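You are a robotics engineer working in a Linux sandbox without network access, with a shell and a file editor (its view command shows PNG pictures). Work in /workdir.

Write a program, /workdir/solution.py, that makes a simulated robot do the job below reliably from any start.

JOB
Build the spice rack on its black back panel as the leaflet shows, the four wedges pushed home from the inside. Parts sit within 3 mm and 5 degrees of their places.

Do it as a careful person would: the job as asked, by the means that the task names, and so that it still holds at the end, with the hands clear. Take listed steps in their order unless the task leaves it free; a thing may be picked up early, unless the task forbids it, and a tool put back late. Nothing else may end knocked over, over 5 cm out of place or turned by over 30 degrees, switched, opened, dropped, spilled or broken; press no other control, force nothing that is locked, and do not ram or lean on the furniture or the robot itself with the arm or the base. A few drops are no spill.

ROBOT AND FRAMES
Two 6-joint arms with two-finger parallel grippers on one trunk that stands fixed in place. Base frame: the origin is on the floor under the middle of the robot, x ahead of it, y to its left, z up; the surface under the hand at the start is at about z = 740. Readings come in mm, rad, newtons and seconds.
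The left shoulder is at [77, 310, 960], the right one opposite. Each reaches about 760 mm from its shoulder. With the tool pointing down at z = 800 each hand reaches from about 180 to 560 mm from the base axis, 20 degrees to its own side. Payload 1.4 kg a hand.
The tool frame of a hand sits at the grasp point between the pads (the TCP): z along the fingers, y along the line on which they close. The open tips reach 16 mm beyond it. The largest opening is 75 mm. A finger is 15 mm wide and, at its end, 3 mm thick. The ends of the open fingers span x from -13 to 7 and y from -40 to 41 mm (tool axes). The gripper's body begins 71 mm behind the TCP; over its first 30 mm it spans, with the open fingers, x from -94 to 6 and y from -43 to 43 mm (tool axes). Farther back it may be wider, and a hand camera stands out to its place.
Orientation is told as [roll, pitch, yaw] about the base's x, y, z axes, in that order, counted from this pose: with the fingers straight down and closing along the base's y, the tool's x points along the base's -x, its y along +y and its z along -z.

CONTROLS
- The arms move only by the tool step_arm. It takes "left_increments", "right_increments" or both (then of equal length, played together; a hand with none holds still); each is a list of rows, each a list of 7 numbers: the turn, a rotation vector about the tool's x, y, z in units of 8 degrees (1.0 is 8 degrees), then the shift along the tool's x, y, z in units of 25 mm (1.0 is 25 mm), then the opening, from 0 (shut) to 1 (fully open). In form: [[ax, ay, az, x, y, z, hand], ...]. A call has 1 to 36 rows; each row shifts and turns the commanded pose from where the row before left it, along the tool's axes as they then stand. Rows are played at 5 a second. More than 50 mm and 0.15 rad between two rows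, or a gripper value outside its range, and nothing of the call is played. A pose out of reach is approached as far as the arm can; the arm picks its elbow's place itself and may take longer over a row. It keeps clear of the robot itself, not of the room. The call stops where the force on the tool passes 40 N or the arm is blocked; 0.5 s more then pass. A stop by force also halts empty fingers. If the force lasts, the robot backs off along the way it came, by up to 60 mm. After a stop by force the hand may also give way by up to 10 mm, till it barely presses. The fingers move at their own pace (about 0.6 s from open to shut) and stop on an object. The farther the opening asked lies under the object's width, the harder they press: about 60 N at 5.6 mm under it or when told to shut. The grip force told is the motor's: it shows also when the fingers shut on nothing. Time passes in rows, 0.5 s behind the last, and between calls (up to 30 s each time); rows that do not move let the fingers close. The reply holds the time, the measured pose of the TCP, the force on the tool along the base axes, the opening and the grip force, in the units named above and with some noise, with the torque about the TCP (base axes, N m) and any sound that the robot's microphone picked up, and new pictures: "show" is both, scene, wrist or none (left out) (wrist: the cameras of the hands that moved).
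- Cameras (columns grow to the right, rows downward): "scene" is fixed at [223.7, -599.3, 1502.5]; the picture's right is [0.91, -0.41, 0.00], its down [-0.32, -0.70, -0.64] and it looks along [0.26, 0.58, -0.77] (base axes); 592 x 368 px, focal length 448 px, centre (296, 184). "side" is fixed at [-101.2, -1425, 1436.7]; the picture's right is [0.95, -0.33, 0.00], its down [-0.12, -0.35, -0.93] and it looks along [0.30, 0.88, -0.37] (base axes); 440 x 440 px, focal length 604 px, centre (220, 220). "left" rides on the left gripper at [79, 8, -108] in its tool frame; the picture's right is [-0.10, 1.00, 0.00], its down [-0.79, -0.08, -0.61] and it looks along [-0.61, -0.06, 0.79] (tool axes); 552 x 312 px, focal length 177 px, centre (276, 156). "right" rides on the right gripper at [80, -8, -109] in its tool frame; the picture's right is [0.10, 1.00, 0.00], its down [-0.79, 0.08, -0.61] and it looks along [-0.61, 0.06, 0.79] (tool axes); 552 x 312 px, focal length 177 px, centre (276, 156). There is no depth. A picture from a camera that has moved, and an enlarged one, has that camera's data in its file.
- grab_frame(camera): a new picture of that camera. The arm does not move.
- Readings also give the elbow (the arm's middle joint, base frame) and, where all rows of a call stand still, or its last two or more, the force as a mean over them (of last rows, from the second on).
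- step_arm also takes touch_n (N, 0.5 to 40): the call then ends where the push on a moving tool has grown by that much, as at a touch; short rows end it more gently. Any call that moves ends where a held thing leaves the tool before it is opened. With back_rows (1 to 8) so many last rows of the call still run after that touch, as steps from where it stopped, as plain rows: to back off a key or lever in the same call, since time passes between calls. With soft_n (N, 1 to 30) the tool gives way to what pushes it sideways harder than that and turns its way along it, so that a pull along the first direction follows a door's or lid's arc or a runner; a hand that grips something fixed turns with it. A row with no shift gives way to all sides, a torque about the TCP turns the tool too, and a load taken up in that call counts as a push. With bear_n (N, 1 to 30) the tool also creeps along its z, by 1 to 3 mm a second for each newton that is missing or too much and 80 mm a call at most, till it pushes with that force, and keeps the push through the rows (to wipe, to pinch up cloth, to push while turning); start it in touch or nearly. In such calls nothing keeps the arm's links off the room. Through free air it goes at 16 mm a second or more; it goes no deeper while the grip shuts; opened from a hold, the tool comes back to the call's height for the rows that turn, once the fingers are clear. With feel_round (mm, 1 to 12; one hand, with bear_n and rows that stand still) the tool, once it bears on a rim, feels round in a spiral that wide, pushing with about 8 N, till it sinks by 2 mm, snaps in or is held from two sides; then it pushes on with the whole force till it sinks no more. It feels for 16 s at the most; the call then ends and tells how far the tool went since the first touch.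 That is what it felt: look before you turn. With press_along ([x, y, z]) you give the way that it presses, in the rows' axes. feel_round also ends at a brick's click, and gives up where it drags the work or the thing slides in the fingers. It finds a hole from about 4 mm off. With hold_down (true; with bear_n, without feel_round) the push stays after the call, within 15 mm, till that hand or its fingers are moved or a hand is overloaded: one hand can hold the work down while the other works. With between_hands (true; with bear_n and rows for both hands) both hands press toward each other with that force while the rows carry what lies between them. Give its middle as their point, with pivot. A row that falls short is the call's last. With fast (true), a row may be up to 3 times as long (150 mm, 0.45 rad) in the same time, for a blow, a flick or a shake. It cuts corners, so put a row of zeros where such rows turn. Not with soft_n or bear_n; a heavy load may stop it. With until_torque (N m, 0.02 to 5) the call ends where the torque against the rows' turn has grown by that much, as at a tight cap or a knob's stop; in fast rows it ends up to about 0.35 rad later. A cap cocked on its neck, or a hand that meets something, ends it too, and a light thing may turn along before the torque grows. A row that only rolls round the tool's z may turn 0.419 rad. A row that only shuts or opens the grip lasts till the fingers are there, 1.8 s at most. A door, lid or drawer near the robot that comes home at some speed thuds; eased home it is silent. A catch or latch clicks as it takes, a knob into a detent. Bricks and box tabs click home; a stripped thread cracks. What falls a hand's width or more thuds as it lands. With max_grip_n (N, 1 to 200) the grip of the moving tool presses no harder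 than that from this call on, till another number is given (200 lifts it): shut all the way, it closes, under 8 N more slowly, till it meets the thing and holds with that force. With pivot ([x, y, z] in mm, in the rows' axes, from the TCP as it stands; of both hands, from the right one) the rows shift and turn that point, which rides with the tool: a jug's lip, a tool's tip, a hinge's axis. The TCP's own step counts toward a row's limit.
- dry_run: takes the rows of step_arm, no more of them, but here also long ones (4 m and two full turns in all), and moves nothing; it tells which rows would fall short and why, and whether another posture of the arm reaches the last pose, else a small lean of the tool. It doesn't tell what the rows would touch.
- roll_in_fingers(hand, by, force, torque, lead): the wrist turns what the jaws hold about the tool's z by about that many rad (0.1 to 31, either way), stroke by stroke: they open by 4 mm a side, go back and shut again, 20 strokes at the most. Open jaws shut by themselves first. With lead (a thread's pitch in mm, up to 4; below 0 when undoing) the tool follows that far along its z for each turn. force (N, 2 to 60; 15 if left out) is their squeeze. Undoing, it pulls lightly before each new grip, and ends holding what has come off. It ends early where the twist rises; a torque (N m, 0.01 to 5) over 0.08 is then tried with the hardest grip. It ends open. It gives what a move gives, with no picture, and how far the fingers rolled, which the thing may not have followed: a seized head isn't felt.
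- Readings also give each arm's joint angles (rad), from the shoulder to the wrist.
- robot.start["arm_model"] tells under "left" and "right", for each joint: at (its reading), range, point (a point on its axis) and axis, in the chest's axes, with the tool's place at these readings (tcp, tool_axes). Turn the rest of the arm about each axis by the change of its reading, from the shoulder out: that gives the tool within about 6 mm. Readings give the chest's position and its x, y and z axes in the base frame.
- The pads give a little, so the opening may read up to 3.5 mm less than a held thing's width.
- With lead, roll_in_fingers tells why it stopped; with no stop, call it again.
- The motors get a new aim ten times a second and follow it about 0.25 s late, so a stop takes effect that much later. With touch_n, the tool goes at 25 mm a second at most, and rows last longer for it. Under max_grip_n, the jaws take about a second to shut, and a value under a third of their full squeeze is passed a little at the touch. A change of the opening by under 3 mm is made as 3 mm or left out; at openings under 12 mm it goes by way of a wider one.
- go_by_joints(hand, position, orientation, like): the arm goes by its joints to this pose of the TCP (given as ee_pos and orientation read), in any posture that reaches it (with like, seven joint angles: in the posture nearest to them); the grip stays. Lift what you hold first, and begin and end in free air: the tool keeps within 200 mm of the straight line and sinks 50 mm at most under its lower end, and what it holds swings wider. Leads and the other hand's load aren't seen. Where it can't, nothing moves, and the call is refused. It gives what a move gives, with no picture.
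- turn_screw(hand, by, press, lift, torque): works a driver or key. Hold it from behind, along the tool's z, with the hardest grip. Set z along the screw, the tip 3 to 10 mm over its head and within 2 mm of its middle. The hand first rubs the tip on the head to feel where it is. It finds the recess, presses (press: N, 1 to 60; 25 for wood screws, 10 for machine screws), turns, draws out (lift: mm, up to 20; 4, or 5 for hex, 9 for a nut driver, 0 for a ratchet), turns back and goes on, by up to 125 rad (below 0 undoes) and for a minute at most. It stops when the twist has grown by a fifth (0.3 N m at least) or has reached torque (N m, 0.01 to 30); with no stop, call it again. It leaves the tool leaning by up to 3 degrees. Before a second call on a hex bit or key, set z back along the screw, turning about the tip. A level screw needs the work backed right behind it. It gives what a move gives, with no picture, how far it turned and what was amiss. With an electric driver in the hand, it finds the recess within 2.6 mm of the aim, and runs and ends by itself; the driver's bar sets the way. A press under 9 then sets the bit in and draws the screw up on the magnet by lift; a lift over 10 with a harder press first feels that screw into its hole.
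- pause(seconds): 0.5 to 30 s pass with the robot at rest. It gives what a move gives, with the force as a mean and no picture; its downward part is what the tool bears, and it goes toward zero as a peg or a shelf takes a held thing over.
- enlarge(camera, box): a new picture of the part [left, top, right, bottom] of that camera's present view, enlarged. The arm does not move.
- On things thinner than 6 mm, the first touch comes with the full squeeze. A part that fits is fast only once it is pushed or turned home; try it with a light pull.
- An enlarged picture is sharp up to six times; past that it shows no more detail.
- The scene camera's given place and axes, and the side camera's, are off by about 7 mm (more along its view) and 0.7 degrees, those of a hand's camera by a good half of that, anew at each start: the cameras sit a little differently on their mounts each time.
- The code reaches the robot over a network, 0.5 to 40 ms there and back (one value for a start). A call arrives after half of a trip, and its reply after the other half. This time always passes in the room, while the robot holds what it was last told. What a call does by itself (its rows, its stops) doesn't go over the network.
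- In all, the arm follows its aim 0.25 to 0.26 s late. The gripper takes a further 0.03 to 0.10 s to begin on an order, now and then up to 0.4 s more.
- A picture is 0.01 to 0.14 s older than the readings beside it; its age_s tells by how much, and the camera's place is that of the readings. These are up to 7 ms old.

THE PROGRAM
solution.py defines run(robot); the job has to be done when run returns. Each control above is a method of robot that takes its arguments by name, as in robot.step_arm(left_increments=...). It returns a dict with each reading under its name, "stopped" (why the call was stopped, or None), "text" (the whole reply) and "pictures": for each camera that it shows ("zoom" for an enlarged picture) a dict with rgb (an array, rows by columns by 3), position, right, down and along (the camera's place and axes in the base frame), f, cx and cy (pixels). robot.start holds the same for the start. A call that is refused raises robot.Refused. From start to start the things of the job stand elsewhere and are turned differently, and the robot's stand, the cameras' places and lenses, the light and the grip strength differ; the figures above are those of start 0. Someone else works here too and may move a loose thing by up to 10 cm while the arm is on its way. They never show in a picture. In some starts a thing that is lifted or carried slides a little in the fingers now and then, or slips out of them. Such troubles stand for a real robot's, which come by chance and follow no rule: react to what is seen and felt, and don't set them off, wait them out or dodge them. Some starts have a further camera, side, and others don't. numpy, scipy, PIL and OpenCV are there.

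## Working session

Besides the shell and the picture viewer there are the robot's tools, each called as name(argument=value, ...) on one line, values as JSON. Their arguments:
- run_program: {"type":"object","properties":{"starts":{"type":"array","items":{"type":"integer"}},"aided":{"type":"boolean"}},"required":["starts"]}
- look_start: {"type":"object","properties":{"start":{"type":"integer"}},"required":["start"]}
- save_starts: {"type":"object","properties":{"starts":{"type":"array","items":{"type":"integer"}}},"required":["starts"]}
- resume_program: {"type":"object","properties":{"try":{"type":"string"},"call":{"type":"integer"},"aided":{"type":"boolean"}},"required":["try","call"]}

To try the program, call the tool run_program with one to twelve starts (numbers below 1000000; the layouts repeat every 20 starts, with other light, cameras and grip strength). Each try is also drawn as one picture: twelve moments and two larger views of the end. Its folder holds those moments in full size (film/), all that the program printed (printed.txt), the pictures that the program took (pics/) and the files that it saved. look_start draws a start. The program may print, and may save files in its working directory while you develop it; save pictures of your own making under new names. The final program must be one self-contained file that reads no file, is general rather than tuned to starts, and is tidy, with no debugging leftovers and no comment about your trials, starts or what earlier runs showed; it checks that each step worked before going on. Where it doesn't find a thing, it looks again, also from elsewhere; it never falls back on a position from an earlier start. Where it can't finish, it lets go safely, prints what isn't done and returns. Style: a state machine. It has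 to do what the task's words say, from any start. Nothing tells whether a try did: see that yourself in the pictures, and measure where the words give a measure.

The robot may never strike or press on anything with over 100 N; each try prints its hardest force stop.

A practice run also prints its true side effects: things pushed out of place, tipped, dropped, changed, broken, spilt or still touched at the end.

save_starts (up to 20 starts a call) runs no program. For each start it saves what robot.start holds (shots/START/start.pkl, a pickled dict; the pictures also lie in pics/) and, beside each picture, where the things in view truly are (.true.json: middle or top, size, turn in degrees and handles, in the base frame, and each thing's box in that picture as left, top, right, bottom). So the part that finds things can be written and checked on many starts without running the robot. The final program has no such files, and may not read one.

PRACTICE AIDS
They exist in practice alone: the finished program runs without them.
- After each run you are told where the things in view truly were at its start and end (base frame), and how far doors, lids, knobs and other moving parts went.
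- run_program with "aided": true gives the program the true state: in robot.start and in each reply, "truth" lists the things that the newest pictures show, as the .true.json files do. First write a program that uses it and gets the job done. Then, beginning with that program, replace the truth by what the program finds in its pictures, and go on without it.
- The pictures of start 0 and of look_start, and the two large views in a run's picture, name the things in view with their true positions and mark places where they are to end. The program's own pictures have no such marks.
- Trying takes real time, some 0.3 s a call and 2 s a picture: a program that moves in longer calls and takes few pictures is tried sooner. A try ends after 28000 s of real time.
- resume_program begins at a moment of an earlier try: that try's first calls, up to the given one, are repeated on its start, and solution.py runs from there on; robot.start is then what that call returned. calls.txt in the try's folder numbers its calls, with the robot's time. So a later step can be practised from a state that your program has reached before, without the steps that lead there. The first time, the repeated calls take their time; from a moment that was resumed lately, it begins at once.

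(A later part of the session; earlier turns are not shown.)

```bash
cd /workdir; cat src/a_geom.py
```

```text
import collections
import contextlib
import itertools

import cv2
import numpy as np
from scipy.ndimage import gaussian_filter
from scipy.spatial import ConvexHull, cKDTree
from scipy.spatial.transform import Rotation

# ---------------------------------------------------------------- poses


def rot(axis, degrees):
    """Pose that turns about the x, y or z axis."""
    return pose(R=Rotation.from_euler(axis, degrees, degrees=True).as_matrix())


def shift(x=0.0, y=0.0, z=0.0):
    return pose([x, y, z])


def pose(p=(0.0, 0.0, 0.0), R=np.eye(3)):
    T = np.eye(4)
    T[:3, :3], T[:3, 3] = R, p
    return T


def squared(R):
    """The rotation nearest to a rounded one."""
    return Rotation.from_matrix(R).as_matrix()


def inv(T):
    return pose(-T[:3, :3].T @ T[:3, 3], T[:3, :3].T)


def apply(T, points):
    return np.asarray(points, float) @ T[:3, :3].T + T[:3, 3]


def turn_of(R):
    return cv2.Rodrigues(np.ascontiguousarray(R[:3, :3]))[0].ravel()


def from_turn(v):
    return cv2.Rodrigues(np.asarray(v, float))[0]


def from_vector(v):
    """Pose from a shift and a rotation vector."""
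    return pose(v[:3], from_turn(v[3:]))


def to_vector(T):
    return np.r_[T[:3, 3], Rotation.from_matrix(T[:3, :3]).as_rotvec()]


def adjoint(T):
    """Carries a small shift and turn from the frame at pose T into the frame that T is given in."""
    R = T[:3, :3]
    return np.block([[R, np.cross(np.eye(3), T[:3, 3]) @ R], [np.zeros((3, 3)), R]])


def yaw_of(T):
    return np.degrees(np.arctan2(T[1, 0], T[0, 0]))


def wrap(degrees):
    return (degrees + 180.0) % 360.0 - 180.0


def spread(mm, degrees):
    """Covariance of a pose from standard deviations along and about its own axes."""
    return np.diag(np.r_[np.broadcast_to(mm, 3), np.radians(np.broadcast_to(degrees, 3))] ** 2 + 1e-12)


def levelled(T, z):
    """The pose stood upright at a height."""
    return shift(T[0, 3], T[1, 3], z) @ rot("z", yaw_of(T))


def flattened(T):
    """The pose turned by the least angle that makes one of its axes vertical."""
    k = np.abs(T[2, :3]).argmax()
    up = T[:3, k] * np.sign(T[2, k])
    return pose(T[:3, 3], from_turn(np.cross(up, [0, 0, 1]) / np.sinc(np.arccos(min(up[2], 1)) / np.pi)) @ T[:3, :3])


class Setback(Exception):
    """A step did not work; the job has to look at how things stand now."""


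class OutOfReach(Setback):
    """An arm fell short of a pose that it was sent to."""


DOWN = rot("y", 180)

# ---------------------------------------------------------------- the kit

BENCH_Z = 740.0
BENCH, PLY, NAVY, BIRCH, WHITE, OAK, WALNUT, UNKNOWN = range(8)


def box(u0, u1, v0, v1):
    return [(u0, v0), (u1, v0), (u1, v1), (u0, v1)]


def rounded(half_u, half_v, r):
    points = []
    for k, (su, sv) in enumerate([(1, 1), (-1, 1), (-1, -1), (1, -1)]):
        for a in np.radians(90 * k + np.linspace(0, 90, 4)):
            points.append((su * (half_u - r) + r * np.cos(a), sv * (half_v - r) + r * np.sin(a)))
    return points


def notch(u, width, mouth, floor, bevel, way):
    """Outline of a slot with a bevelled mouth, for an outline that runs along u in the given way."""
    half, inward = way * width / 2, np.sign(floor - mouth) * bevel
    return [(u - half - way * bevel, mouth), (u - half, mouth + inward), (u - half, floor),
            (u + half, floor), (u + half, mouth + inward), (u + half + way * bevel, mouth)]


def tongue(u, width, root, tip, bevel, way):
    """Outline of a tab or tenon with a bevelled tip."""
    half, back = way * width / 2, np.sign(root - tip) * bevel
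    return [(u - half, root), (u - half, tip + back), (u - half + way * bevel, tip),
            (u + half - way * bevel, tip), (u + half, tip + back), (u + half, root)]


class Board:
    """A flat cut-out. Its frame sits in the middle of its bounding box, x along its length;
    an upright board has its thickness along y, a lying one along z."""

    def __init__(self, outline, holes, thickness, upright, face, rim=PLY):
        loops = [np.array(outline, float)] + [np.array(h, float)[::-1] for h in holes]
        low, high = loops[0].min(0), loops[0].max(0)
        self.loops = [loop - (low + high) / 2 for loop in loops]
        self.half = np.r_[(high - low) / 2, thickness / 2]
        self.plane = rot("x", 90) if upright else np.eye(4)
        self.size = np.abs(self.plane[:3, :3] @ self.half) * 2
        self.face, self.rim = face, rim
        self.start = np.vstack(self.loops)
        self.run = np.vstack([np.roll(loop, -1, 0) - loop for loop in self.loops])
        self.edges = self._edges()
        runs = self.edges[:, 1] - self.edges[:, 0]
        self.crosswise = np.abs(runs[:, 0]) < 0.7 * np.linalg.norm(runs, axis=1)
        self.skin = self._skin(max(self.size) / 30 + 1.5)

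    def _edges(self):
        """Rows of (start, end, outward direction) for every convex edge."""
        edges, w = [], self.half[2]
        for loop in self.loops:
            for before, a, b in zip(np.roll(loop, 1, 0), loop, np.roll(loop, -1, 0)):
                t0, t1 = (a - before) / np.hypot(*(a - before)), (b - a) / np.hypot(*(b - a))
                for side in (-1, 1):
                    edges.append([[*a, side * w], [*b, side * w], [t1[1], -t1[0], side]])
                if t0[0] * t1[1] - t0[1] * t1[0] > 0.3:
                    edges.append([[*a, -w], [*a, w], [t0[1] + t1[1], -t0[0] - t1[0], 0]])
        return np.array(edges) @ self.plane[:3, :3].T

    def _skin(self, pitch):
        """Points all over the surface."""
        on_rim = [a + run * s for a, run in zip(self.start, self.run)
                  for s in np.linspace(0, 1, int(2 * np.hypot(*run) / pitch) + 1, endpoint=False)]
        grid = np.stack(np.meshgrid(*[np.arange(-h + pitch / 2, h, pitch) for h in self.half[:2]]), -1).reshape(-1, 2)
        flat = np.vstack([on_rim, grid[self.contains(grid)]])
        return apply(self.plane, np.vstack([np.c_[flat, np.full(len(flat), w)] for w in (-self.half[2], self.half[2])]))

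    def patches(self):
        """Evenly spread points on the faces and the rim, the outward direction at each, and 1 for those on the rim."""
        pitch, w = max(self.size) / 45 + 2, self.half[2]

        def middles(half):
            return np.linspace(-half, half, 2 * round(2 * half / pitch) + 1)[1::2]

        grid = np.array(list(itertools.product(*map(middles, self.half[:2]))))
        rows = [[*uv, way * w, 0, 0, way] for uv in grid[self.contains(grid)] for way in (-1, 1)]
        for a, run, length in zip(self.start, self.run, np.hypot(*self.run.T)):
            rows += [[*a + run * (0.5 + s / length), depth, run[1] / length, -run[0] / length, 0]
                     for s in middles(length / 2) for depth in middles(w)]
        rows = np.array(rows)
        return apply(self.plane, rows[:, :3]), apply(self.plane, rows[:, 3:]), (rows[:, 5] == 0).astype(int)

    def foot(self, T):
        """The height of the lowest point at a pose."""
        return apply(T, self.skin)[:, 2].min()

    def set_on(self, floor, T):
        return shift(z=floor - self.foot(T)) @ T

    def corners(self):
        return np.array([[a, b, c] for a in (-1, 1) for b in (-1, 1) for c in (-1, 1)]) * self.size / 2

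    def contains(self, uv):
        rise = uv[:, 1:2] - self.start[:, 1]
        along = rise / np.where(self.run[:, 1] == 0, 1e-12, self.run[:, 1])
        crossed = (along >= 0) & (along < 1) & (self.start[:, 0] + along * self.run[:, 0] > uv[:, 0:1])
        return crossed.sum(1) % 2 == 1

    def cast(self, T, origin, rays):
        """Where rays from one origin first meet the board at pose T: ray parameter and material."""
        back = inv(T @ self.plane)
        o, d = apply(back, origin), rays @ back[:3, :3].T + 1e-12
        t0, t1 = (-self.half - o) / d, (self.half - o) / d
        near = np.flatnonzero(np.maximum(np.minimum(t0, t1).max(1), 0) <= np.maximum(t0, t1).min(1))
        hit, material = np.full(len(rays), np.inf), np.full(len(rays), self.rim)
        if len(near):
            d, cap = d[near], np.minimum(t0, t1)[near, 2]
            cap = np.where((cap > 0) & self.contains(o[:2] + cap[:, None] * d[:, :2]), cap, np.inf)
            gap = self.start - o[:2]
            det = d[:, :1] * self.run[:, 1] - d[:, 1:2] * self.run[:, 0] + 1e-12
            t = (gap[:, 0] * self.run[:, 1] - gap[:, 1] * self.run[:, 0]) / det
            s = (gap[:, 0] * d[:, 1:2] - gap[:, 1] * d[:, :1]) / det
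            on_wall = (t > 0) & (s >= 0) & (s <= 1) & (np.abs(o[2] + t * d[:, 2:]) <= self.half[2])
            wall = np.where(on_wall, t, np.inf).min(1)
            hit[near] = np.minimum(cap, wall)
            material[near] = np.where(cap <= wall, self.face, self.rim)
        return hit, material


SIDE_X, SHELF_Y, RAIL_Y = 100.0, (-75.0, 15.0), (-32.0, 58.0)
TABS = ((-40.0, 40.0), (57.0, 24.0))

BACK = Board(rounded(130, 100, 8),
             [box(x - 6.3, x + 6.3, y - w / 2 - 0.3, y + w / 2 + 0.3) for x in (-SIDE_X, SIDE_X) for y, w in TABS],
             12, False, NAVY)
SIDE = Board([(-95, 11.5)] + tongue(*TABS[0], 11.5, 0, 1, 1) + tongue(*TABS[1], 11.5, 0, 1, 1)
             + [(95, 11.5), (95, 59.5), (91.5, 68), (83, 71.5)]
             + tongue(RAIL_Y[1], 22, 71.5, 98, 3, -1) + notch(SHELF_Y[1], 9.6, 71.5, 41.3, 1.5, -1)
             + tongue(RAIL_Y[0], 22, 71.5, 98, 3, -1) + notch(SHELF_Y[0], 9.6, 71.5, 41.3, 1.5, -1) + [(-95, 71.5)],
             [box(y - 4.8, y + 4.8, 80.2, 88.8) for y in RAIL_Y], 12, True, BIRCH)
SHELF = Board([(-122, 0)] + notch(-SIDE_X, 12.6, 0, 30.2, 1.5, 1) + notch(SIDE_X, 12.6, 0, 30.2, 1.5, 1)
              + [(122, 0), (122, 56), (118, 60)] + notch(0, 9.6, 60, 29.8, 1.5, -1) + [(-118, 60), (-122, 56)],
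              [], 9, True, WHITE)
DIVIDER = Board([(-61, 0)] + notch(-45, 9.6, 0, 30.2, 1.5, 1) + notch(45, 9.6, 0, 30.2, 1.5, 1)
                + [(61, 0), (61, 56), (57, 60), (-57, 60), (-61, 56)], [], 9, True, NAVY)
RAIL = Board(rounded(127, 17, 6), [box(x - 6.3, x + 6.3, -11.3, 11.3) for x in (-SIDE_X, SIDE_X)], 9, False, OAK)
WEDGE = Board([(-23, 0), (22, 0), (23, 1), (23, 5.5), (6.5, 8), (-7, 8), (-7, 19), (-10, 22), (-20, 22), (-23, 19)],
              [], 9, True, WALNUT)
# A wedge is easily mistaken for itself turned end for end or, lying, for itself on its other face.
END_FOR_END = rot("z", 180)
OTHER_FACE = shift(23, 0, -8) @ rot("y", 13) @ rot("x", 180) @ rot("y", -13) @ shift(-23, 0, 8)
CLEAT = Board(box(-36, 36, 0, 22), [], 8, True, OAK, OAK)
PLATE = Board(box(-74, 74, -22, 22), [], 6, False, OAK, OAK)
LEAFLET = Board(box(-210, 210, 0, 297), [], 20, True, WHITE, WHITE)
FIXTURES = (CLEAT, PLATE, LEAFLET)
NAMES = {BACK: "back panel", SIDE: "side panel", SHELF: "shelf", DIVIDER: "divider", RAIL: "rail", WEDGE: "wedge"}
```

```bash
cd /workdir; cat whole.py; cp whole.py solution.py; rm -rf src_040; cp -r src src_040; export OMP_NUM_THREADS=1 OPENBLAS_NUM_THREADS=1; timeout 500 python3 mock.py 3 | tail -3 | cut -c1-300
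```

```text
import sys;sys.path.insert(0,'/workdir')
from devrun import *
def run(robot): whole(robot)
The spice rack is built.
3 56s Rba>(414,-28,-89)2t10 Lsi1t8 Lsi3t24 Rsh1t8 Rsh1t8 Ldi1t8 Rra1t8 Rra1t8 Lwe2t0 Rwe>(360,-360,-90)4t8 Rwe1t4 Rwe>(520,-368,-90)5t16 Rwe2t8 Lwe>(440,340,180)6t24 Lwe2t12
```

run_program(starts=[134,135,136,137,138,139,140,141,142,143,144,145])

```text
start 134: the program ran to its end; ended at 907 s after 922 calls; force stops 0; side effects: none; picture: runs/040_start134/film.png
truly, at the start (base frame, mm): spice rack back middle [479.0, -37.0, 746.0], turned -94.0 degrees; birch side panel middle [450.0, 210.0, 795.0], turned 0.0 degrees; white shelf strip middle [450.0, -215.0, 776.0], turned 0.0 degrees; oak guard rail middle [291.0, 88.0, 744.0], turned 92.0 degrees; walnut wedge middle [641.0, 319.0, 751.0], turned 134.0 degrees; walnut wedge middle [322.0, 354.0, 751.0], turned 131.0 degrees; birch side panel middle [450.0, 155.0, 795.0], turned 0.0 degrees; white shelf strip middle [450.0, -270.0, 776.0], turned 0.0 degrees; oak guard rail middle [260.0, -291.0, 744.0], turned -84.0 degrees; walnut wedge middle [270.0, -120.0, 751.0], turned 42.0 degrees; walnut wedge middle [345.0, -322.0, 751.0], turned -32.0 degrees; black divider middle [450.0, 265.0, 776.0], turned 0.0 degrees; green rocker switch middle [310.0, 510.0, 760.0], turned -90.0 degrees; white rocker switch middle [390.0, 510.0, 760.0], turned -90.0 degrees; clear fuse cover middle [285.0, 630.0, 752.0], turned -90.0 degrees; yellow rocker switch middle [470.0, 510.0, 760.0], turned -90.0 degrees
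truly, at the end (base frame, mm): spice rack back middle [417.0, -34.0, 746.0], turned -91.0 degrees; birch side panel middle [419.0, 65.0, 790.0], turned -1.0 degrees; white shelf strip middle [432.0, -35.0, 782.0], turned 89.0 degrees; oak guard rail middle [385.0, -34.0, 816.0], turned 89.0 degrees; walnut wedge middle [472.0, -136.0, 832.0], turned -91.0 degrees; walnut wedge middle [387.0, 66.0, 832.0], turned 89.0 degrees; birch side panel middle [414.0, -134.0, 790.0], turned -1.0 degrees; white shelf strip middle [342.0, -33.0, 782.0], turned 88.0 degrees; oak guard rail middle [475.0, -36.0, 816.0], turned -91.0 degrees; walnut wedge middle [477.0, 65.0, 832.0], turned 89.0 degrees; walnut wedge middle [382.0, -134.0, 832.0], turned -92.0 degrees; black divider middle [387.0, -34.0, 782.0], turned -1.0 degrees; green rocker switch middle [310.0, 510.0, 760.0], turned -90.0 degrees; white rocker switch middle [390.0, 510.0, 760.0], turned -90.0 degrees; blue plug middle [293.0, -521.0, 747.0], turned 0.0 degrees; green plug middle [332.0, -521.0, 747.0], turned 0.0 degrees
back_offs 0 again 0 | END c922 11 mounted; real 31 min cpu 283 s

start 135: the program ran to its end; ended at 1046 s after 1050 calls; force stops 0; side effects: none; picture: runs/040_start135/film.png
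truly, at the start (base frame, mm): spice rack back middle [510.0, -17.0, 746.0], turned -105.0 degrees; birch side panel middle [500.0, 210.0, 795.0], turned 0.0 degrees; white shelf strip middle [500.0, -215.0, 776.0], turned 0.0 degrees; oak guard rail middle [274.0, 209.0, 744.0], turned -93.0 degrees; walnut wedge middle [354.0, 236.0, 751.0], turned -6.0 degrees; walnut wedge middle [360.0, 186.0, 751.0], turned -155.0 degrees; birch side panel middle [500.0, 155.0, 795.0], turned 0.0 degrees; white shelf strip middle [500.0, -270.0, 776.0], turned 0.0 degrees; oak guard rail middle [345.0, -180.0, 744.0], turned -90.0 degrees; walnut wedge middle [298.0, -239.0, 751.0], turned 70.0 degrees; walnut wedge middle [584.0, -418.0, 751.0], turned -37.0 degrees; black divider middle [500.0, 265.0, 776.0], turned 0.0 degrees
truly, at the end (base frame, mm): spice rack back middle [415.0, -42.0, 746.0], turned -92.0 degrees; birch side panel middle [419.0, 58.0, 790.0], turned -2.0 degrees; white shelf strip middle [340.0, -39.0, 782.0], turned 88.0 degrees; oak guard rail middle [472.0, -45.0, 816.0], turned -92.0 degrees; walnut wedge middle [468.0, -145.0, 832.0], turned -92.0 degrees; walnut wedge middle [387.0, 59.0, 832.0], turned 88.0 degrees; birch side panel middle [410.0, -142.0, 790.0], turned -2.0 degrees; white shelf strip middle [430.0, -43.0, 782.0], turned 88.0 degrees; oak guard rail middle [382.0, -41.0, 816.0], turned -92.0 degrees; walnut wedge middle [378.0, -140.0, 832.0], turned -93.0 degrees; walnut wedge middle [477.0, 56.0, 832.0], turned 88.0 degrees; black divider middle [385.0, -41.0, 782.0], turned -2.0 degrees; green rocker switch middle [360.0, 510.0, 760.0], turned -90.0 degrees; blue plug middle [297.0, -521.0, 747.0], turned 0.0 degrees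; blue plug middle [342.0, -521.0, 747.0], turned 0.0 degrees; green plug middle [382.0, -521.0, 747.0], turned 0.0 degrees
back_offs 2 again 0 | Setback: a divider cannot be found | END c1050 11 mounted; real 34 min cpu 305 s

start 136: the program ran to its end; ended at 944 s after 924 calls; force stops 0; side effects: none; picture: runs/040_start136/film.png
truly, at the start (base frame, mm): spice rack back middle [543.0, -26.0, 746.0], turned -93.0 degrees; birch side panel middle [500.0, 210.0, 795.0], turned 0.0 degrees; white shelf strip middle [500.0, -215.0, 776.0], turned 0.0 degrees; oak guard rail middle [304.0, 103.0, 744.0], turned -91.0 degrees; walnut wedge middle [380.0, 252.0, 751.0], turned -40.0 degrees; walnut wedge middle [333.0, 287.0, 751.0], turned -86.0 degrees; birch side panel middle [500.0, 155.0, 795.0], turned 0.0 degrees; white shelf strip middle [500.0, -270.0, 776.0], turned 0.0 degrees; oak guard rail middle [332.0, -195.0, 744.0], turned -96.0 degrees; walnut wedge middle [495.0, -410.0, 751.0], turned 57.0 degrees; walnut wedge middle [452.0, -333.0, 751.0], turned -70.0 degrees; black divider middle [500.0, 265.0, 776.0], turned 0.0 degrees; blue plug middle [297.0, -521.0, 747.0], turned 0.0 degrees; blue plug middle [342.0, -521.0, 747.0], turned 0.0 degrees; green plug middle [382.0, -521.0, 747.0], turned 0.0 degrees
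truly, at the end (base frame, mm): spice rack back middle [409.0, -37.0, 746.0], turned -92.0 degrees; birch side panel middle [413.0, 63.0, 790.0], turned -2.0 degrees; white shelf strip middle [425.0, -37.0, 782.0], turned 88.0 degrees; oak guard rail middle [377.0, -36.0, 816.0], turned -92.0 degrees; walnut wedge middle [463.0, -140.0, 832.0], turned -92.0 degrees; walnut wedge middle [381.0, 64.0, 832.0], turned 88.0 degrees; birch side panel middle [405.0, -137.0, 790.0], turned -2.0 degrees; white shelf strip middle [334.0, -34.0, 782.0], turned 88.0 degrees; oak guard rail middle [467.0, -39.0, 816.0], turned -92.0 degrees; walnut wedge middle [471.0, 61.0, 832.0], turned 88.0 degrees; walnut wedge middle [374.0, -135.0, 832.0], turned -92.0 degrees; black divider middle [379.0, -36.0, 782.0], turned -2.0 degrees; green rocker switch middle [360.0, 510.0, 760.0], turned -90.0 degrees; blue plug middle [297.0, -521.0, 747.0], turned 0.0 degrees; blue plug middle [342.0, -521.0, 747.0], turned 0.0 degrees; green plug middle [382.0, -521.0, 747.0], turned 0.0 degrees
back_offs 1 again 0 | END c924 11 mounted; real 32 min cpu 287 s

start 137: the program ran to its end; ended at 844 s after 869 calls; force stops 1, the hardest at 47 N; side effects: none; picture: runs/040_start137/film.png
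truly, at the start (base frame, mm): spice rack back middle [489.0, -35.0, 746.0], turned -88.0 degrees; birch side panel middle [450.0, 210.0, 795.0], turned 0.0 degrees; white shelf strip middle [450.0, -215.0, 776.0], turned 0.0 degrees; oak guard rail middle [278.0, 103.0, 744.0], turned 73.0 degrees; walnut wedge middle [302.0, 356.0, 751.0], turned 114.0 degrees; walnut wedge middle [428.0, 334.0, 751.0], turned 162.0 degrees; birch side panel middle [450.0, 155.0, 795.0], turned 0.0 degrees; white shelf strip middle [450.0, -270.0, 776.0], turned 0.0 degrees; oak guard rail middle [260.0, -169.0, 744.0], turned -93.0 degrees; walnut wedge middle [477.0, -420.0, 751.0], turned 70.0 degrees; walnut wedge middle [385.0, -416.0, 751.0], turned -109.0 degrees; black divider middle [450.0, 265.0, 776.0], turned 0.0 degrees; green plug middle [332.0, -521.0, 747.0], turned 0.0 degrees; green plug middle [377.0, -521.0, 747.0], turned 0.0 degrees; blue plug middle [292.0, -521.0, 747.0], turned 0.0 degrees; blue plug middle [247.0, -521.0, 747.0], turned 0.0 degrees
truly, at the end (base frame, mm): spice rack back middle [410.0, -22.0, 746.0], turned -90.0 degrees; birch side panel middle [409.0, 78.0, 790.0], turned 0.0 degrees; white shelf strip middle [425.0, -23.0, 782.0], turned 90.0 degrees; oak guard rail middle [467.0, -22.0, 816.0], turned 90.0 degrees; walnut wedge middle [467.0, 78.0, 832.0], turned 90.0 degrees; walnut wedge middle [377.0, 78.0, 832.0], turned 91.0 degrees; birch side panel middle [410.0, -122.0, 790.0], turned 0.0 degrees; white shelf strip middle [335.0, -23.0, 782.0], turned 90.0 degrees; oak guard rail middle [378.0, -22.0, 816.0], turned -90.0 degrees; walnut wedge middle [468.0, -123.0, 832.0], turned -90.0 degrees; walnut wedge middle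 [378.0, -122.0, 832.0], turned -90.0 degrees; black divider middle [380.0, -22.0, 782.0], turned 0.0 degrees; green rocker switch middle [310.0, 510.0, 760.0], turned -90.0 degrees; white rocker switch middle [390.0, 510.0, 760.0], turned -90.0 degrees; blue plug middle [292.0, -521.0, 747.0], turned 0.0 degrees; green plug middle [332.0, -521.0, 747.0], turned 0.0 degrees
back_offs 0 again 0 | Setback: the right arm was stopped: stopped in row 3 (right hand): the force on the tool p | END c869 11 mounted; real 28 min cpu 247 s

start 138: the program ran to its end; ended at 1005 s after 926 calls; force stops 0; side effects: none; picture: runs/040_start138/film.png
truly, at the start (base frame, mm): spice rack back middle [509.0, -72.0, 746.0], turned -91.0 degrees; birch side panel middle [500.0, 160.0, 795.0], turned 0.0 degrees; white shelf strip middle [500.0, -265.0, 776.0], turned 0.0 degrees; oak guard rail middle [311.0, 48.0, 744.0], turned -102.0 degrees; walnut wedge middle [678.0, 207.0, 751.0], turned -8.0 degrees; walnut wedge middle [475.0, 281.0, 751.0], turned -76.0 degrees; birch side panel middle [500.0, 105.0, 795.0], turned 0.0 degrees; white shelf strip middle [500.0, -320.0, 776.0], turned 0.0 degrees; oak guard rail middle [321.0, -261.0, 744.0], turned -92.0 degrees; walnut wedge middle [419.0, -420.0, 751.0], turned -159.0 degrees; walnut wedge middle [426.0, -234.0, 751.0], turned 166.0 degrees; black divider middle [500.0, 215.0, 776.0], turned 0.0 degrees; green rocker switch middle [360.0, 460.0, 760.0], turned -90.0 degrees; white rocker switch middle [440.0, 460.0, 760.0], turned -90.0 degrees; clear fuse cover middle [335.0, 580.0, 752.0], turned -90.0 degrees; yellow rocker switch middle [520.0, 460.0, 760.0], turned -90.0 degrees
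truly, at the end (base frame, mm): spice rack back middle [391.0, -82.0, 746.0], turned -91.0 degrees; birch side panel middle [393.0, 18.0, 790.0], turned -1.0 degrees; white shelf strip middle [406.0, -82.0, 782.0], turned 89.0 degrees; oak guard rail middle [449.0, -83.0, 816.0], turned 89.0 degrees; walnut wedge middle [448.0, -183.0, 832.0], turned -91.0 degrees; walnut wedge middle [361.0, 19.0, 832.0], turned 89.0 degrees; birch side panel middle [389.0, -182.0, 790.0], turned -1.0 degrees; white shelf strip middle [316.0, -80.0, 782.0], turned 89.0 degrees; oak guard rail middle [359.0, -81.0, 816.0], turned -91.0 degrees; walnut wedge middle [358.0, -182.0, 832.0], turned -91.0 degrees; walnut wedge middle [451.0, 18.0, 832.0], turned 89.0 degrees; black divider middle [361.0, -81.0, 782.0], turned -1.0 degrees; green rocker switch middle [360.0, 460.0, 760.0], turned -90.0 degrees; white rocker switch middle [440.0, 460.0, 760.0], turned -90.0 degrees; blue plug middle [297.0, -571.0, 747.0], turned 0.0 degrees; clear fuse cover middle [335.0, 580.0, 752.0], turned -90.0 degrees
back_offs 0 again 0 | Setback: a wedge cannot be found | END c926 11 mounted; real 32 min cpu 297 s

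start 139: the program ran to its end; ended at 1167 s after 1101 calls; force stops 0; side effects: none; picture: runs/040_start139/film.png
truly, at the start (base frame, mm): spice rack back middle [486.0, -11.0, 746.0], turned -91.0 degrees; birch side panel middle [500.0, 210.0, 795.0], turned 0.0 degrees; white shelf strip middle [500.0, -215.0, 776.0], turned 0.0 degrees; oak guard rail middle [338.0, 120.0, 744.0], turned 89.0 degrees; walnut wedge middle [345.0, 278.0, 751.0], turned -7.0 degrees; walnut wedge middle [406.0, 323.0, 751.0], turned -71.0 degrees; birch side panel middle [500.0, 155.0, 795.0], turned 0.0 degrees; white shelf strip middle [500.0, -270.0, 776.0], turned 0.0 degrees; oak guard rail middle [323.0, -168.0, 744.0], turned -92.0 degrees; walnut wedge middle [472.0, -373.0, 751.0], turned 100.0 degrees; walnut wedge middle [522.0, -355.0, 751.0], turned -28.0 degrees; black divider middle [500.0, 265.0, 776.0], turned 0.0 degrees; blue plug middle [297.0, -521.0, 747.0], turned 0.0 degrees; blue plug middle [342.0, -521.0, 747.0], turned 0.0 degrees; green plug middle [382.0, -521.0, 747.0], turned 0.0 degrees
truly, at the end (base frame, mm): spice rack back middle [414.0, -34.0, 746.0], turned -91.0 degrees; birch side panel middle [415.0, 65.0, 790.0], turned -1.0 degrees; white shelf strip middle [339.0, -34.0, 782.0], turned 89.0 degrees; oak guard rail middle [471.0, -35.0, 816.0], turned 89.0 degrees; walnut wedge middle [472.0, 65.0, 832.0], turned 89.0 degrees; walnut wedge middle [382.0, 66.0, 832.0], turned 89.0 degrees; birch side panel middle [412.0, -135.0, 790.0], turned -1.0 degrees; white shelf strip middle [429.0, -35.0, 782.0], turned 89.0 degrees; oak guard rail middle [381.0, -34.0, 816.0], turned -91.0 degrees;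 walnut wedge middle [470.0, -136.0, 832.0], turned -91.0 degrees; walnut wedge middle [380.0, -135.0, 832.0], turned -91.0 degrees; black divider middle [384.0, -34.0, 782.0], turned -1.0 degrees; green rocker switch middle [360.0, 510.0, 760.0], turned -90.0 degrees; blue plug middle [297.0, -521.0, 747.0], turned 0.0 degrees; blue plug middle [342.0, -521.0, 747.0], turned 0.0 degrees; green plug middle [382.0, -521.0, 747.0], turned 0.0 degrees
back_offs 2 again 0 | Setback: the left arm was stopped: stopped in row 6 (left hand): the held thing left the t | Setback: the left arm was stopped: stopped in row 4 (left hand): the held thing left the t | END c1101 11 mounted; real 36 min cpu 405 s

start 140: the program ran to its end; ended at 1050 s after 1037 calls; force stops 0; side effects: none; picture: runs/040_start140/film.png
truly, at the start (base frame, mm): spice rack back middle [499.0, -40.0, 746.0], turned -95.0 degrees; birch side panel middle [500.0, 210.0, 795.0], turned 0.0 degrees; white shelf strip middle [500.0, -215.0, 776.0], turned 0.0 degrees; oak guard rail middle [328.0, 114.0, 744.0], turned 103.0 degrees; walnut wedge middle [645.0, 256.0, 751.0], turned 160.0 degrees; walnut wedge middle [620.0, 310.0, 751.0], turned -15.0 degrees; birch side panel middle [500.0, 155.0, 795.0], turned 0.0 degrees; white shelf strip middle [500.0, -270.0, 776.0], turned 0.0 degrees; oak guard rail middle [309.0, -202.0, 744.0], turned -82.0 degrees; walnut wedge middle [488.0, -335.0, 751.0], turned -18.0 degrees; walnut wedge middle [647.0, -79.0, 751.0], turned 67.0 degrees; black divider middle [500.0, 265.0, 776.0], turned 0.0 degrees; green rocker switch middle [360.0, 510.0, 760.0], turned -90.0 degrees; white rocker switch middle [440.0, 510.0,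 760.0], turned -90.0 degrees; clear fuse cover middle [335.0, 630.0, 752.0], turned -90.0 degrees; yellow rocker switch middle [520.0, 510.0, 760.0], turned -90.0 degrees
truly, at the end (base frame, mm): spice rack back middle [413.0, -51.0, 746.0], turned -95.0 degrees; birch side panel middle [422.0, 48.0, 790.0], turned -5.0 degrees; white shelf strip middle [428.0, -53.0, 782.0], turned 85.0 degrees; oak guard rail middle [381.0, -48.0, 817.0], turned 85.0 degrees; walnut wedge middle [480.0, 44.0, 832.0], turned 85.0 degrees; walnut wedge middle [390.0, 52.0, 832.0], turned 85.0 degrees; birch side panel middle [404.0, -151.0, 790.0], turned -5.0 degrees; white shelf strip middle [339.0, -45.0, 782.0], turned 85.0 degrees; oak guard rail middle [471.0, -56.0, 817.0], turned -95.0 degrees; walnut wedge middle [373.0, -149.0, 832.0], turned -95.0 degrees; walnut wedge middle [462.0, -157.0, 832.0], turned -95.0 degrees; black divider middle [383.0, -49.0, 782.0], turned -5.0 degrees; green rocker switch middle [360.0, 510.0, 760.0], turned -90.0 degrees; blue plug middle [297.0, -521.0, 747.0], turned 0.0 degrees; blue plug middle [342.0, -521.0, 747.0], turned 0.0 degrees; green plug middle [382.0, -521.0, 747.0], turned 0.0 degrees
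back_offs 2 again 1 | END c1037 11 mounted; real 33 min cpu 308 s

start 141: the program ran to its end; ended at 853 s after 900 calls; force stops 0; side effects: none; picture: runs/040_start141/film.png
truly, at the start (base frame, mm): spice rack back middle [518.0, -74.0, 746.0], turned -112.0 degrees; birch side panel middle [500.0, 160.0, 795.0], turned 0.0 degrees; white shelf strip middle [500.0, -265.0, 776.0], turned 0.0 degrees; oak guard rail middle [296.0, 80.0, 744.0], turned -89.0 degrees; walnut wedge middle [373.0, 225.0, 751.0], turned -143.0 degrees; walnut wedge middle [695.0, 181.0, 751.0], turned -15.0 degrees; birch side panel middle [500.0, 105.0, 795.0], turned 0.0 degrees; white shelf strip middle [500.0, -320.0, 776.0], turned 0.0 degrees; oak guard rail middle [320.0, -203.0, 744.0], turned -79.0 degrees; walnut wedge middle [438.0, -394.0, 751.0], turned -154.0 degrees; walnut wedge middle [341.0, -378.0, 751.0], turned -169.0 degrees; black divider middle [500.0, 215.0, 776.0], turned 0.0 degrees; green rocker switch middle [360.0, 460.0, 760.0], turned -90.0 degrees; white rocker switch middle [440.0, 460.0, 760.0], turned -90.0 degrees; clear fuse cover middle [335.0, 580.0, 752.0], turned -90.0 degrees; yellow rocker switch middle [520.0, 460.0, 760.0], turned -90.0 degrees
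truly, at the end (base frame, mm): spice rack back middle [399.0, -80.0, 746.0], turned -90.0 degrees; birch side panel middle [398.0, 20.0, 790.0], turned 0.0 degrees; white shelf strip middle [413.0, -80.0, 782.0], turned 90.0 degrees; oak guard rail middle [366.0, -80.0, 817.0], turned -90.0 degrees; walnut wedge middle [366.0, 20.0, 832.0], turned 90.0 degrees; walnut wedge middle [456.0, 20.0, 832.0], turned 90.0 degrees; birch side panel middle [399.0, -180.0, 790.0], turned 0.0 degrees; white shelf strip middle [324.0, -80.0, 782.0], turned 90.0 degrees; oak guard rail middle [456.0, -80.0, 817.0], turned -90.0 degrees; walnut wedge middle [457.0, -181.0, 832.0], turned -90.0 degrees; walnut wedge middle [367.0, -179.0, 832.0], turned -90.0 degrees; black divider middle [369.0, -80.0, 782.0], turned 0.0 degrees; green rocker switch middle [360.0, 460.0, 760.0], turned -90.0 degrees; white rocker switch middle [440.0, 460.0, 760.0], turned -90.0 degrees; blue plug middle [297.0, -571.0, 747.0], turned 0.0 degrees; blue plug middle [342.0, -571.0, 747.0], turned 0.0 degrees
back_offs 0 again 0 | END c900 11 mounted; real 30 min cpu 263 s

start 142: the program ran to its end; ended at 950 s after 982 calls; force stops 0; side effects: none; picture: runs/040_start142/film.png
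truly, at the start (base frame, mm): spice rack back middle [530.0, -10.0, 746.0], turned 93.0 degrees; birch side panel middle [500.0, 210.0, 795.0], turned 0.0 degrees; white shelf strip middle [500.0, -215.0, 776.0], turned 0.0 degrees; oak guard rail middle [321.0, 122.0, 744.0], turned -104.0 degrees; walnut wedge middle [384.0, 324.0, 751.0], turned 114.0 degrees; walnut wedge middle [667.0, 199.0, 751.0], turned -18.0 degrees; birch side panel middle [500.0, 155.0, 795.0], turned 0.0 degrees; white shelf strip middle [500.0, -270.0, 776.0], turned 0.0 degrees; oak guard rail middle [318.0, -216.0, 744.0], turned 86.0 degrees; walnut wedge middle [303.0, -388.0, 751.0], turned -104.0 degrees; walnut wedge middle [385.0, -374.0, 751.0], turned 50.0 degrees; black divider middle [500.0, 265.0, 776.0], turned 0.0 degrees
truly, at the end (base frame, mm): spice rack back middle [409.0, -31.0, 746.0], turned 88.0 degrees; birch side panel middle [413.0, 69.0, 790.0], turned 178.0 degrees; white shelf strip middle [485.0, -34.0, 782.0], turned 88.0 degrees; oak guard rail middle [351.0, -29.0, 816.0], turned -92.0 degrees; walnut wedge middle [355.0, 70.0, 832.0], turned 88.0 degrees; walnut wedge middle [445.0, 68.0, 832.0], turned 88.0 degrees; birch side panel middle [405.0, -131.0, 790.0], turned 178.0 degrees; white shelf strip middle [395.0, -30.0, 782.0], turned 88.0 degrees; oak guard rail middle [441.0, -33.0, 816.0], turned 88.0 degrees; walnut wedge middle [348.0, -130.0, 832.0], turned -92.0 degrees; walnut wedge middle [438.0, -133.0, 832.0], turned -92.0 degrees; black divider middle [439.0, -32.0, 782.0], turned -2.0 degrees; green rocker switch middle [360.0, 510.0, 760.0], turned -90.0 degrees; blue plug middle [297.0, -521.0, 747.0], turned 0.0 degrees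; blue plug middle [342.0, -521.0, 747.0], turned 0.0 degrees; green plug middle [382.0, -521.0, 747.0], turned 0.0 degrees
back_offs 0 again 0 | END c982 11 mounted; real 31 min cpu 269 s

start 143: the program ran to its end; ended at 953 s after 934 calls; force stops 0; side effects: none; picture: runs/040_start143/film.png
truly, at the start (base frame, mm): spice rack back middle [462.0, -13.0, 746.0], turned -91.0 degrees; birch side panel middle [450.0, 210.0, 795.0], turned 0.0 degrees; white shelf strip middle [450.0, -215.0, 776.0], turned 0.0 degrees; oak guard rail middle [278.0, 142.0, 744.0], turned -87.0 degrees; walnut wedge middle [289.0, 347.0, 751.0], turned 77.0 degrees; walnut wedge middle [591.0, 291.0, 751.0], turned -119.0 degrees; birch side panel middle [450.0, 155.0, 795.0], turned 0.0 degrees; white shelf strip middle [450.0, -270.0, 776.0], turned 0.0 degrees; oak guard rail middle [275.0, -205.0, 744.0], turned -84.0 degrees; walnut wedge middle [581.0, -181.0, 751.0], turned -6.0 degrees; walnut wedge middle [452.0, -393.0, 751.0], turned -31.0 degrees; black divider middle [450.0, 265.0, 776.0], turned 0.0 degrees; green rocker switch middle [310.0, 510.0, 760.0], turned -90.0 degrees; white rocker switch middle [390.0, 510.0, 760.0], turned -90.0 degrees; clear fuse cover middle [285.0, 630.0, 752.0], turned -90.0 degrees; yellow rocker switch middle [470.0, 510.0, 760.0], turned -90.0 degrees
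truly, at the end (base frame, mm): spice rack back middle [415.0, -36.0, 746.0], turned -93.0 degrees; birch side panel middle [420.0, 64.0, 790.0], turned -3.0 degrees; white shelf strip middle [430.0, -37.0, 782.0], turned 87.0 degrees; oak guard rail middle [383.0, -35.0, 816.0], turned -93.0 degrees; walnut wedge middle [388.0, 65.0, 832.0], turned 87.0 degrees; walnut wedge middle [468.0, -140.0, 832.0], turned -93.0 degrees; birch side panel middle [410.0, -136.0, 790.0], turned -3.0 degrees; white shelf strip middle [340.0, -32.0, 782.0], turned 87.0 degrees; oak guard rail middle [473.0, -39.0, 816.0], turned -93.0 degrees; walnut wedge middle [478.0, 61.0, 832.0], turned 87.0 degrees; walnut wedge middle [378.0, -135.0, 832.0], turned -93.0 degrees; black divider middle [385.0, -35.0, 782.0], turned -3.0 degrees; green rocker switch middle [310.0, 510.0, 760.0], turned -90.0 degrees; blue plug middle [293.0, -521.0, 747.0], turned 0.0 degrees; green plug middle [332.0, -521.0, 747.0], turned 0.0 degrees; white rocker switch middle [390.0, 510.0, 760.0], turned -90.0 degrees
back_offs 2 again 0 | END c934 11 mounted; real 32 min cpu 295 s

start 144: the program ran to its end; ended at 1239 s after 1156 calls; force stops 0; side effects: none; picture: runs/040_start144/film.png
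truly, at the start (base frame, mm): spice rack back middle [526.0, -17.0, 746.0], turned -86.0 degrees; birch side panel middle [500.0, 210.0, 795.0], turned 0.0 degrees; white shelf strip middle [500.0, -215.0, 776.0], turned 0.0 degrees; oak guard rail middle [312.0, 116.0, 744.0], turned -102.0 degrees; walnut wedge middle [659.0, 339.0, 751.0], turned 7.0 degrees; walnut wedge middle [530.0, 345.0, 751.0], turned -93.0 degrees; birch side panel middle [500.0, 155.0, 795.0], turned 0.0 degrees; white shelf strip middle [500.0, -270.0, 776.0], turned 0.0 degrees; oak guard rail middle [341.0, -267.0, 744.0], turned 91.0 degrees; walnut wedge middle [391.0, 4.0, 751.0], turned -93.0 degrees; walnut wedge middle [639.0, -181.0, 751.0], turned 172.0 degrees; black divider middle [500.0, 265.0, 776.0], turned 0.0 degrees; green rocker switch middle [360.0, 510.0, 760.0], turned -90.0 degrees; clear fuse cover middle [335.0, 630.0, 752.0], turned -90.0 degrees; white rocker switch middle [440.0, 510.0, 760.0], turned -90.0 degrees; yellow rocker switch middle [520.0, 510.0, 760.0], turned -90.0 degrees
truly, at the end (base frame, mm): spice rack back middle [420.0, -57.0, 746.0], turned -95.0 degrees; birch side panel middle [428.0, 42.0, 790.0], turned -5.0 degrees; white shelf strip middle [435.0, -59.0, 782.0], turned 85.0 degrees; oak guard rail middle [389.0, -55.0, 816.0], turned -95.0 degrees; walnut wedge middle [380.0, -155.0, 832.0], turned -95.0 degrees; walnut wedge middle [486.0, 38.0, 832.0], turned 85.0 degrees; birch side panel middle [412.0, -157.0, 790.0], turned -5.0 degrees; white shelf strip middle [346.0, -52.0, 782.0], turned 85.0 degrees; oak guard rail middle [478.0, -62.0, 816.0], turned 85.0 degrees; walnut wedge middle [396.0, 45.0, 832.0],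 turned 85.0 degrees; walnut wedge middle [470.0, -162.0, 832.0], turned -94.0 degrees; black divider middle [390.0, -55.0, 782.0], turned -5.0 degrees; green rocker switch middle [360.0, 510.0, 760.0], turned -90.0 degrees; blue plug middle [297.0, -521.0, 747.0], turned 0.0 degrees; blue plug middle [343.0, -521.0, 747.0], turned 0.0 degrees; green plug middle [382.0, -521.0, 747.0], turned 0.0 degrees
back_offs 3 again 1 | Setback: no divider is in sight and in reach | Setback: no divider is in sight and in reach | Setback: no divider is in sight and in reach | END c1156 11 mounted; real 37 min cpu 362 s

start 145: the program ran to its end; ended at 1127 s after 1049 calls; force stops 0; side effects: none; picture: runs/040_start145/film.png
truly, at the start (base frame, mm): spice rack back middle [491.0, -22.0, 746.0], turned 96.0 degrees; birch side panel middle [500.0, 210.0, 795.0], turned 0.0 degrees; white shelf strip middle [500.0, -215.0, 776.0], turned 0.0 degrees; oak guard rail middle [297.0, 85.0, 744.0], turned 79.0 degrees; walnut wedge middle [708.0, 268.0, 751.0], turned 7.0 degrees; walnut wedge middle [681.0, 360.0, 751.0], turned 63.0 degrees; birch side panel middle [500.0, 155.0, 795.0], turned 0.0 degrees; white shelf strip middle [500.0, -270.0, 776.0], turned 0.0 degrees; oak guard rail middle [300.0, -285.0, 744.0], turned -104.0 degrees; walnut wedge middle [635.0, -60.0, 751.0], turned 114.0 degrees; walnut wedge middle [512.0, -328.0, 751.0], turned -145.0 degrees; black divider middle [500.0, 265.0, 776.0], turned 0.0 degrees; green rocker switch middle [360.0, 510.0, 760.0], turned -90.0 degrees; white rocker switch middle [440.0, 510.0, 760.0], turned -90.0 degrees; yellow rocker switch middle [520.0, 510.0, 760.0], turned -90.0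 degrees
truly, at the end (base frame, mm): spice rack back middle [408.0, -34.0, 746.0], turned 89.0 degrees; birch side panel middle [406.0, -134.0, 790.0], turned 179.0 degrees; white shelf strip middle [393.0, -34.0, 782.0], turned 89.0 degrees; oak guard rail middle [440.0, -34.0, 817.0], turned 89.0 degrees; walnut wedge middle [351.0, 67.0, 832.0], turned 89.0 degrees; walnut wedge middle [441.0, 66.0, 832.0], turned 89.0 degrees; birch side panel middle [409.0, 66.0, 790.0], turned 179.0 degrees; white shelf strip middle [483.0, -36.0, 782.0], turned 89.0 degrees; oak guard rail middle [350.0, -33.0, 816.0], turned -91.0 degrees; walnut wedge middle [438.0, -135.0, 832.0], turned -91.0 degrees; walnut wedge middle [348.0, -132.0, 832.0], turned -91.0 degrees; black divider middle [438.0, -34.0, 782.0], turned -1.0 degrees; green rocker switch middle [360.0, 510.0, 760.0], turned -90.0 degrees; blue plug middle [297.0, -521.0, 747.0], turned 0.0 degrees; blue plug middle [342.0, -521.0, 747.0], turned 0.0 degrees; green plug middle [382.0, -521.0, 747.0], turned 0.0 degrees
back_offs 0 again 0 | Setback: the left arm was stopped: stopped in row 4 (left hand): the held thing left the t | Setback: a wedge is not where it was | END c1049 11 mounted; real 35 min cpu 336 s
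```

```bash
cd /workdir; ls runs/040_start144; for s in 135 144 138; do echo == $s; grep "^ survey\|Setback" runs/040_start$s/log.txt | cut -c1-420; done; echo == 137; grep -B4 -A8 "^Setback" runs/040_start137/log.txt | cut -c1-420
```

```text
L
calls.txt
film
film.png
log.txt
pics
printed.txt
solution.py
== 135
 survey c4 164s ba 2.4/-0.4 si 2.5/-0.3 sh 1.6/-0.2 ra 3.7/0.1 we 3.6/-0.8 we 3.0/-0.5 si 2.3/-0.4 sh 1.5/-0.3 ra 2.7/-0.3 we 1.6/-0.2 we 3.1/0.5 divider NONESetback: a divider cannot be found
 survey c42 78s back(512 -16 746|-105) rail(346 -178 744|90) rail(277 211 745|87) shelf(500 -269 776|-0) shelf(501 -214 776|-0) side(502 156 795|-0) side(502 211 796|-0) wedge(357 237 752|-7) wedge(299 -236 751|70) wedge(363 187 752|-155) wedge(583 -417 751|-37) divider(503 266 776|-0)
== 144
 survey c4 174s ba 0.8/-0.1 si 0.6/-0.1 sh 0.7/-0.0 ra 0.6/-0.2 we 2.3/0.2 we 0.4/0.2 si 0.7/-0.2 sh 1.1/-0.2 ra 0.8/0.1 we 0.9/1.1 we 1.7/-0.4 di 257.6/64.2
 release c422 L60(0.89) off 0.8Setback: no divider is in sight and in reach
 survey c431 91s back(415 -34 746|-91) rail(351 239 744|-120) rail(591 -361 745|0) divider(754 212 776|64) wedge(304 310 751|-91) wedge(530 344 751|-93) wedge(659 337 751|7) wedge(638 -182 751|171)Setback: no divider is in sight and in reach
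 survey c466 98s back(415 -34 746|-91) rail(351 240 744|-120) rail(592 -361 745|0) divider(755 205 776|64) wedge(304 311 751|-90) wedge(530 345 751|-94) wedge(659 338 751|7) wedge(639 -182 751|172)Setback: no divider is in sight and in reach
 survey c501 99s back(415 -34 746|-91) rail(351 240 744|-120) rail(591 -360 745|0) wedge(303 311 751|-91) wedge(530 344 751|-93) wedge(659 338 751|7) wedge(637 -181 751|171) divider(500 264 776|-0)
== 138
 survey c4 157s ba 1.2/-0.2 si 1.3/0.0 sh 1.5/0.1 ra 2.1/0.5 we 1.8/-0.2 we 1.1/1.7 si 1.3/0.0 sh 1.6/0.1 ra 2.7/0.4 we 184.6/-34.8 we 1.2/0.2 di 1.3/-0.0Setback: a wedge cannot be found
 survey c39 120s back(510 -73 746|-91) rail(312 46 744|79) rail(323 -262 744|88) shelf(501 -321 776|0) shelf(501 -266 776|0) side(500 104 795|0) side(500 159 795|0) divider(500 214 776|0) wedge(428 -236 751|166) wedge(475 280 751|-75) wedge(679 205 751|-9) wedge(420 -421 751|-159)
== 137
 insert1 c716 push[3.1 0.5 0.8] L107(1.00)[1.0 0.3 0.8] Fz2 ->2
 release c719 L108(1.00) off 0.7
choose 15s right wedge u-18 turn180 tilt-20 cost 7.0 from (477 -420|71) to (280 -436|-120)
 pick_up c724 L109(0.91) L110(0.94) TEXT c733 stopped in row 3 (right hand): the force on the tool passed its limit at 47 N (the readings are from after the stop); the commanded pose is now the measured one
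Setback: the right arm was stopped: stopped in row 3 (right hand): the force on the tool passed its limit at 47 N (the readings are from after the stop); the commanded pose is now the measured one

 recover c733
 survey c735 53s back(410 -22 747|-90) wedge(478 -421 751|70)
choose 10s right wedge u-18 turn0 tilt-10 cost 5.7 from (478 -421|70) to (360 -360|90)
 pick_up c774 L111(0.96) L112(0.95) L113(-1.00) put_down c789 L114(-1.00) td(3.0 2N) td(4.2 15N) L115(0.92)
choose 5s right wedge u-18 turn180 tilt8 cost 2.0 from (359 -360|91) SLOT (101 58|0)
 pick_up c801 L116(0.99) L117(1.00) L118(1.00 wedge 0.5/1.5) line_up c816 L119(1.00) eyes 1 mirror 1 feel_bed c820 td(-1.8 0N) td(3.1 4N) td(5.1 8N) L120(0.93) trim -0.6
 insert0 c827 home*5 L123(1.00)[-34.0 -2.8 0.4] Fz3 push[-27.8 -2.8 0.5][-26.8 1.2 2.7][-22.7 0.7 1.8][-13.0 -0.5 1.1] L124(1.00)[-13.5 -0.5 1.3] Fz0 ->1
```

```bash
cd /workdir; for s in 139 145; do echo == $s; grep -B2 -A7 "^Setback" runs/040_start$s/log.txt | cut -c1-330; done
```

```text
== 139
choose 19s left rail u30 turn180 tilt16 cost 5.2 from (340 120|89) to (576 336|180)
 pick_up c37 L1(0.98) L2(0.98) L3(0.97) put_down c52 TEXT c53 stopped in row 6 (left hand): the held thing left the tool; the commanded pose is now the measured one
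Setback: the left arm was stopped: stopped in row 6 (left hand): the held thing left the tool; the commanded pose is now the measured one

 recover c53
 survey c55 142s back(488 -12 746|-91) rail(324 -169 745|88) shelf(500 -270 776|-0) shelf(501 -215 776|-0) side(502 209 795|-0) side(502 154 795|-0) divider(502 264 776|-0) wedge(408 323 751|-71) wedge(473 -374 751|102) wedge(522 -356 751|-27) rail(349 165 756|-83) wedge(347 278 751|-6)
choose 8s right rail u-30 turn0 tilt8 cost 4.3 from (324 -169|88) to (336 -336|-75)
 pick_up c86 L4(0.98) L5(0.99) L6(0.97) put_down c98 L7(0.98) td(0.1 1N) td(3.7 19N) L8(0.99)
choose 24s left rail u-30 turn0 tilt16 cost 5.0 from (349 165|-83) to (576 336|0)
 pick_up c109 L9(0.98 rail 1.2/3.7) L10(0.98 rail 1.2/3.5) L11(0.97) TEXT c127 stopped in row 4 (left hand): the held thing left the tool; the commanded pose is now the measured one
Setback: the left arm was stopped: stopped in row 4 (left hand): the held thing left the tool; the commanded pose is now the measured one

 recover c127
 survey c129 120s back(488 -12 746|-91) rail(335 -336 745|-75) shelf(501 -271 776|-0) shelf(501 -216 776|-0) side(502 209 794|-0) side(502 154 795|-0) divider(502 264 776|-0) wedge(408 322 751|-71) wedge(473 -374 751|100) wedge(523 -356 751|-27) rail(346 168 757|98) wedge(345 278 751|-9)
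choose 26s left rail u30 turn180 tilt0 cost 6.1 from (346 168|98) to (284 240|90)
 pick_up c164 L12(0.86) L13(0.80 rail 1.1/2.5) L14(0.81) put_down c180 L15(0.89 wedge 2.4/1.5) td(0.3 2N) td(2.5 16N) td(4.3 28N) L16(0.93)
choose 15s right back u118 turn90 tilt10 cost 1.9 from (488 -12|-91) to (412 -32|-90)
 draw_back_near c192 L17(0.91) L18(0.93) L19(0.97) L20(0.98) L21(0.99) L22(0.98)
== 145
choose 12s left rail u30 turn180 tilt8 cost 1.1 from (439 337|-180) SLOT (0 -32|0)
 pick_up c598 L85(0.81) L86(0.88) L87(0.81) line_up c612 TEXT c613 stopped in row 4 (left hand): the held thing left the tool; the commanded pose is now the measured one
Setback: the left arm was stopped: stopped in row 4 (left hand): the held thing left the tool; the commanded pose is now the measured one

 recover c613
 survey c615 147s back(410 -35 745|90) wedge(514 -328 751|-145) wedge(638 -63 751|115) wedge(708 268 751|6) wedge(681 360 751|64) rail(447 321 745|175)
choose 9s left rail u30 turn180 tilt16 cost 1.3 from (447 321|175) SLOT (0 -32|0)
 pick_up c648 L88(0.86) L89(0.84) L90(0.83) line_up c662 L91(0.94) eyes 2 mirror 1
 insert0 c671 home*2 L92(0.95)[1.2 1.0 30.3|3.7 1.9 62.9] Fz2 push[1.5 -0.0 24.3|4.1 0.9 57.4][-4.5 -0.1 23.4|-1.4 1.1 60.0][-4.5 0.2 20.4|-3.4 1.8 41.7] L93(0.82)[-1.3 -0.3 20.8|-0.3 0.3 41.5] Fz-1 ->1
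 insert1 c688 home*2 L94(0.97)[-0.6 -0.2 21.0|-0.4 -0.6 30.2] Fz-1 push[3.9 -0.4 23.0|3.9 -1.1 20.7][-3.0 -1.1 22.3|-3.0 -1.0 24.2][-0.2 -0.5 23.4|-0.2 -1.0 22.7][-0.6 -0.2 23.2|-0.6 -0.4 20.8] L95(0.96)[-0.4 0.2 23.4|-0.4 0.5 20.2] Fz-1 ->2
--
choose 16s left wedge u-18 turn0 tilt32 cost 6.3 from (708 267|6) to (360 200|-90)
 pick_up c773 L107(0.89) L108(0.88) L109(-1.00 rival+9) put_down c793 L110(0.00 rival+12 -wedge) TEXT c798 stopped in row 6 (left hand): the force on the tool changed by as much as was asked; the commanded pose now lies on the row's line, as far along as the tool got
Setback: a wedge is not where it was

 recover c800
 survey c800 94s back(410 -36 746|90) wedge(636 -60 751|114) wedge(681 360 751|64) wedge(359 195 751|-89)
choose 10s left wedge u-18 turn180 tilt0 cost 1.6 from (359 195|-89) SLOT (101 58|0)
 pick_up c832 L111(0.96) L112(0.96) L113(0.95 wedge 1.2/1.5) line_up c845 L114(0.98) eyes 1 mirror 1 feel_bed c849 td(-1.3 -0N) td(2.7 6N) td(3.8 7N) L115(0.94) trim -0.8
 insert0 c855 home*6 L117(0.98)[-32.2 -0.9 1.0] Fz-0 push[-27.7 -0.5 0.9][-27.3 2.3 1.2][-21.9 1.5 2.1][-13.9 1.1 1.7] L118(0.97)[-14.9 0.3 2.3] Fz-1 ->1
 insert1 c871 push[-0.1 0.8 1.6] L119(1.00)[-3.0 0.0 2.0] Fz7 ->1 push[0.4 1.1 1.3][2.8 -1.4 2.3][2.6 -0.3 1.8] L120(1.00)[0.6 0.2 2.3] Fz4 ->2
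```

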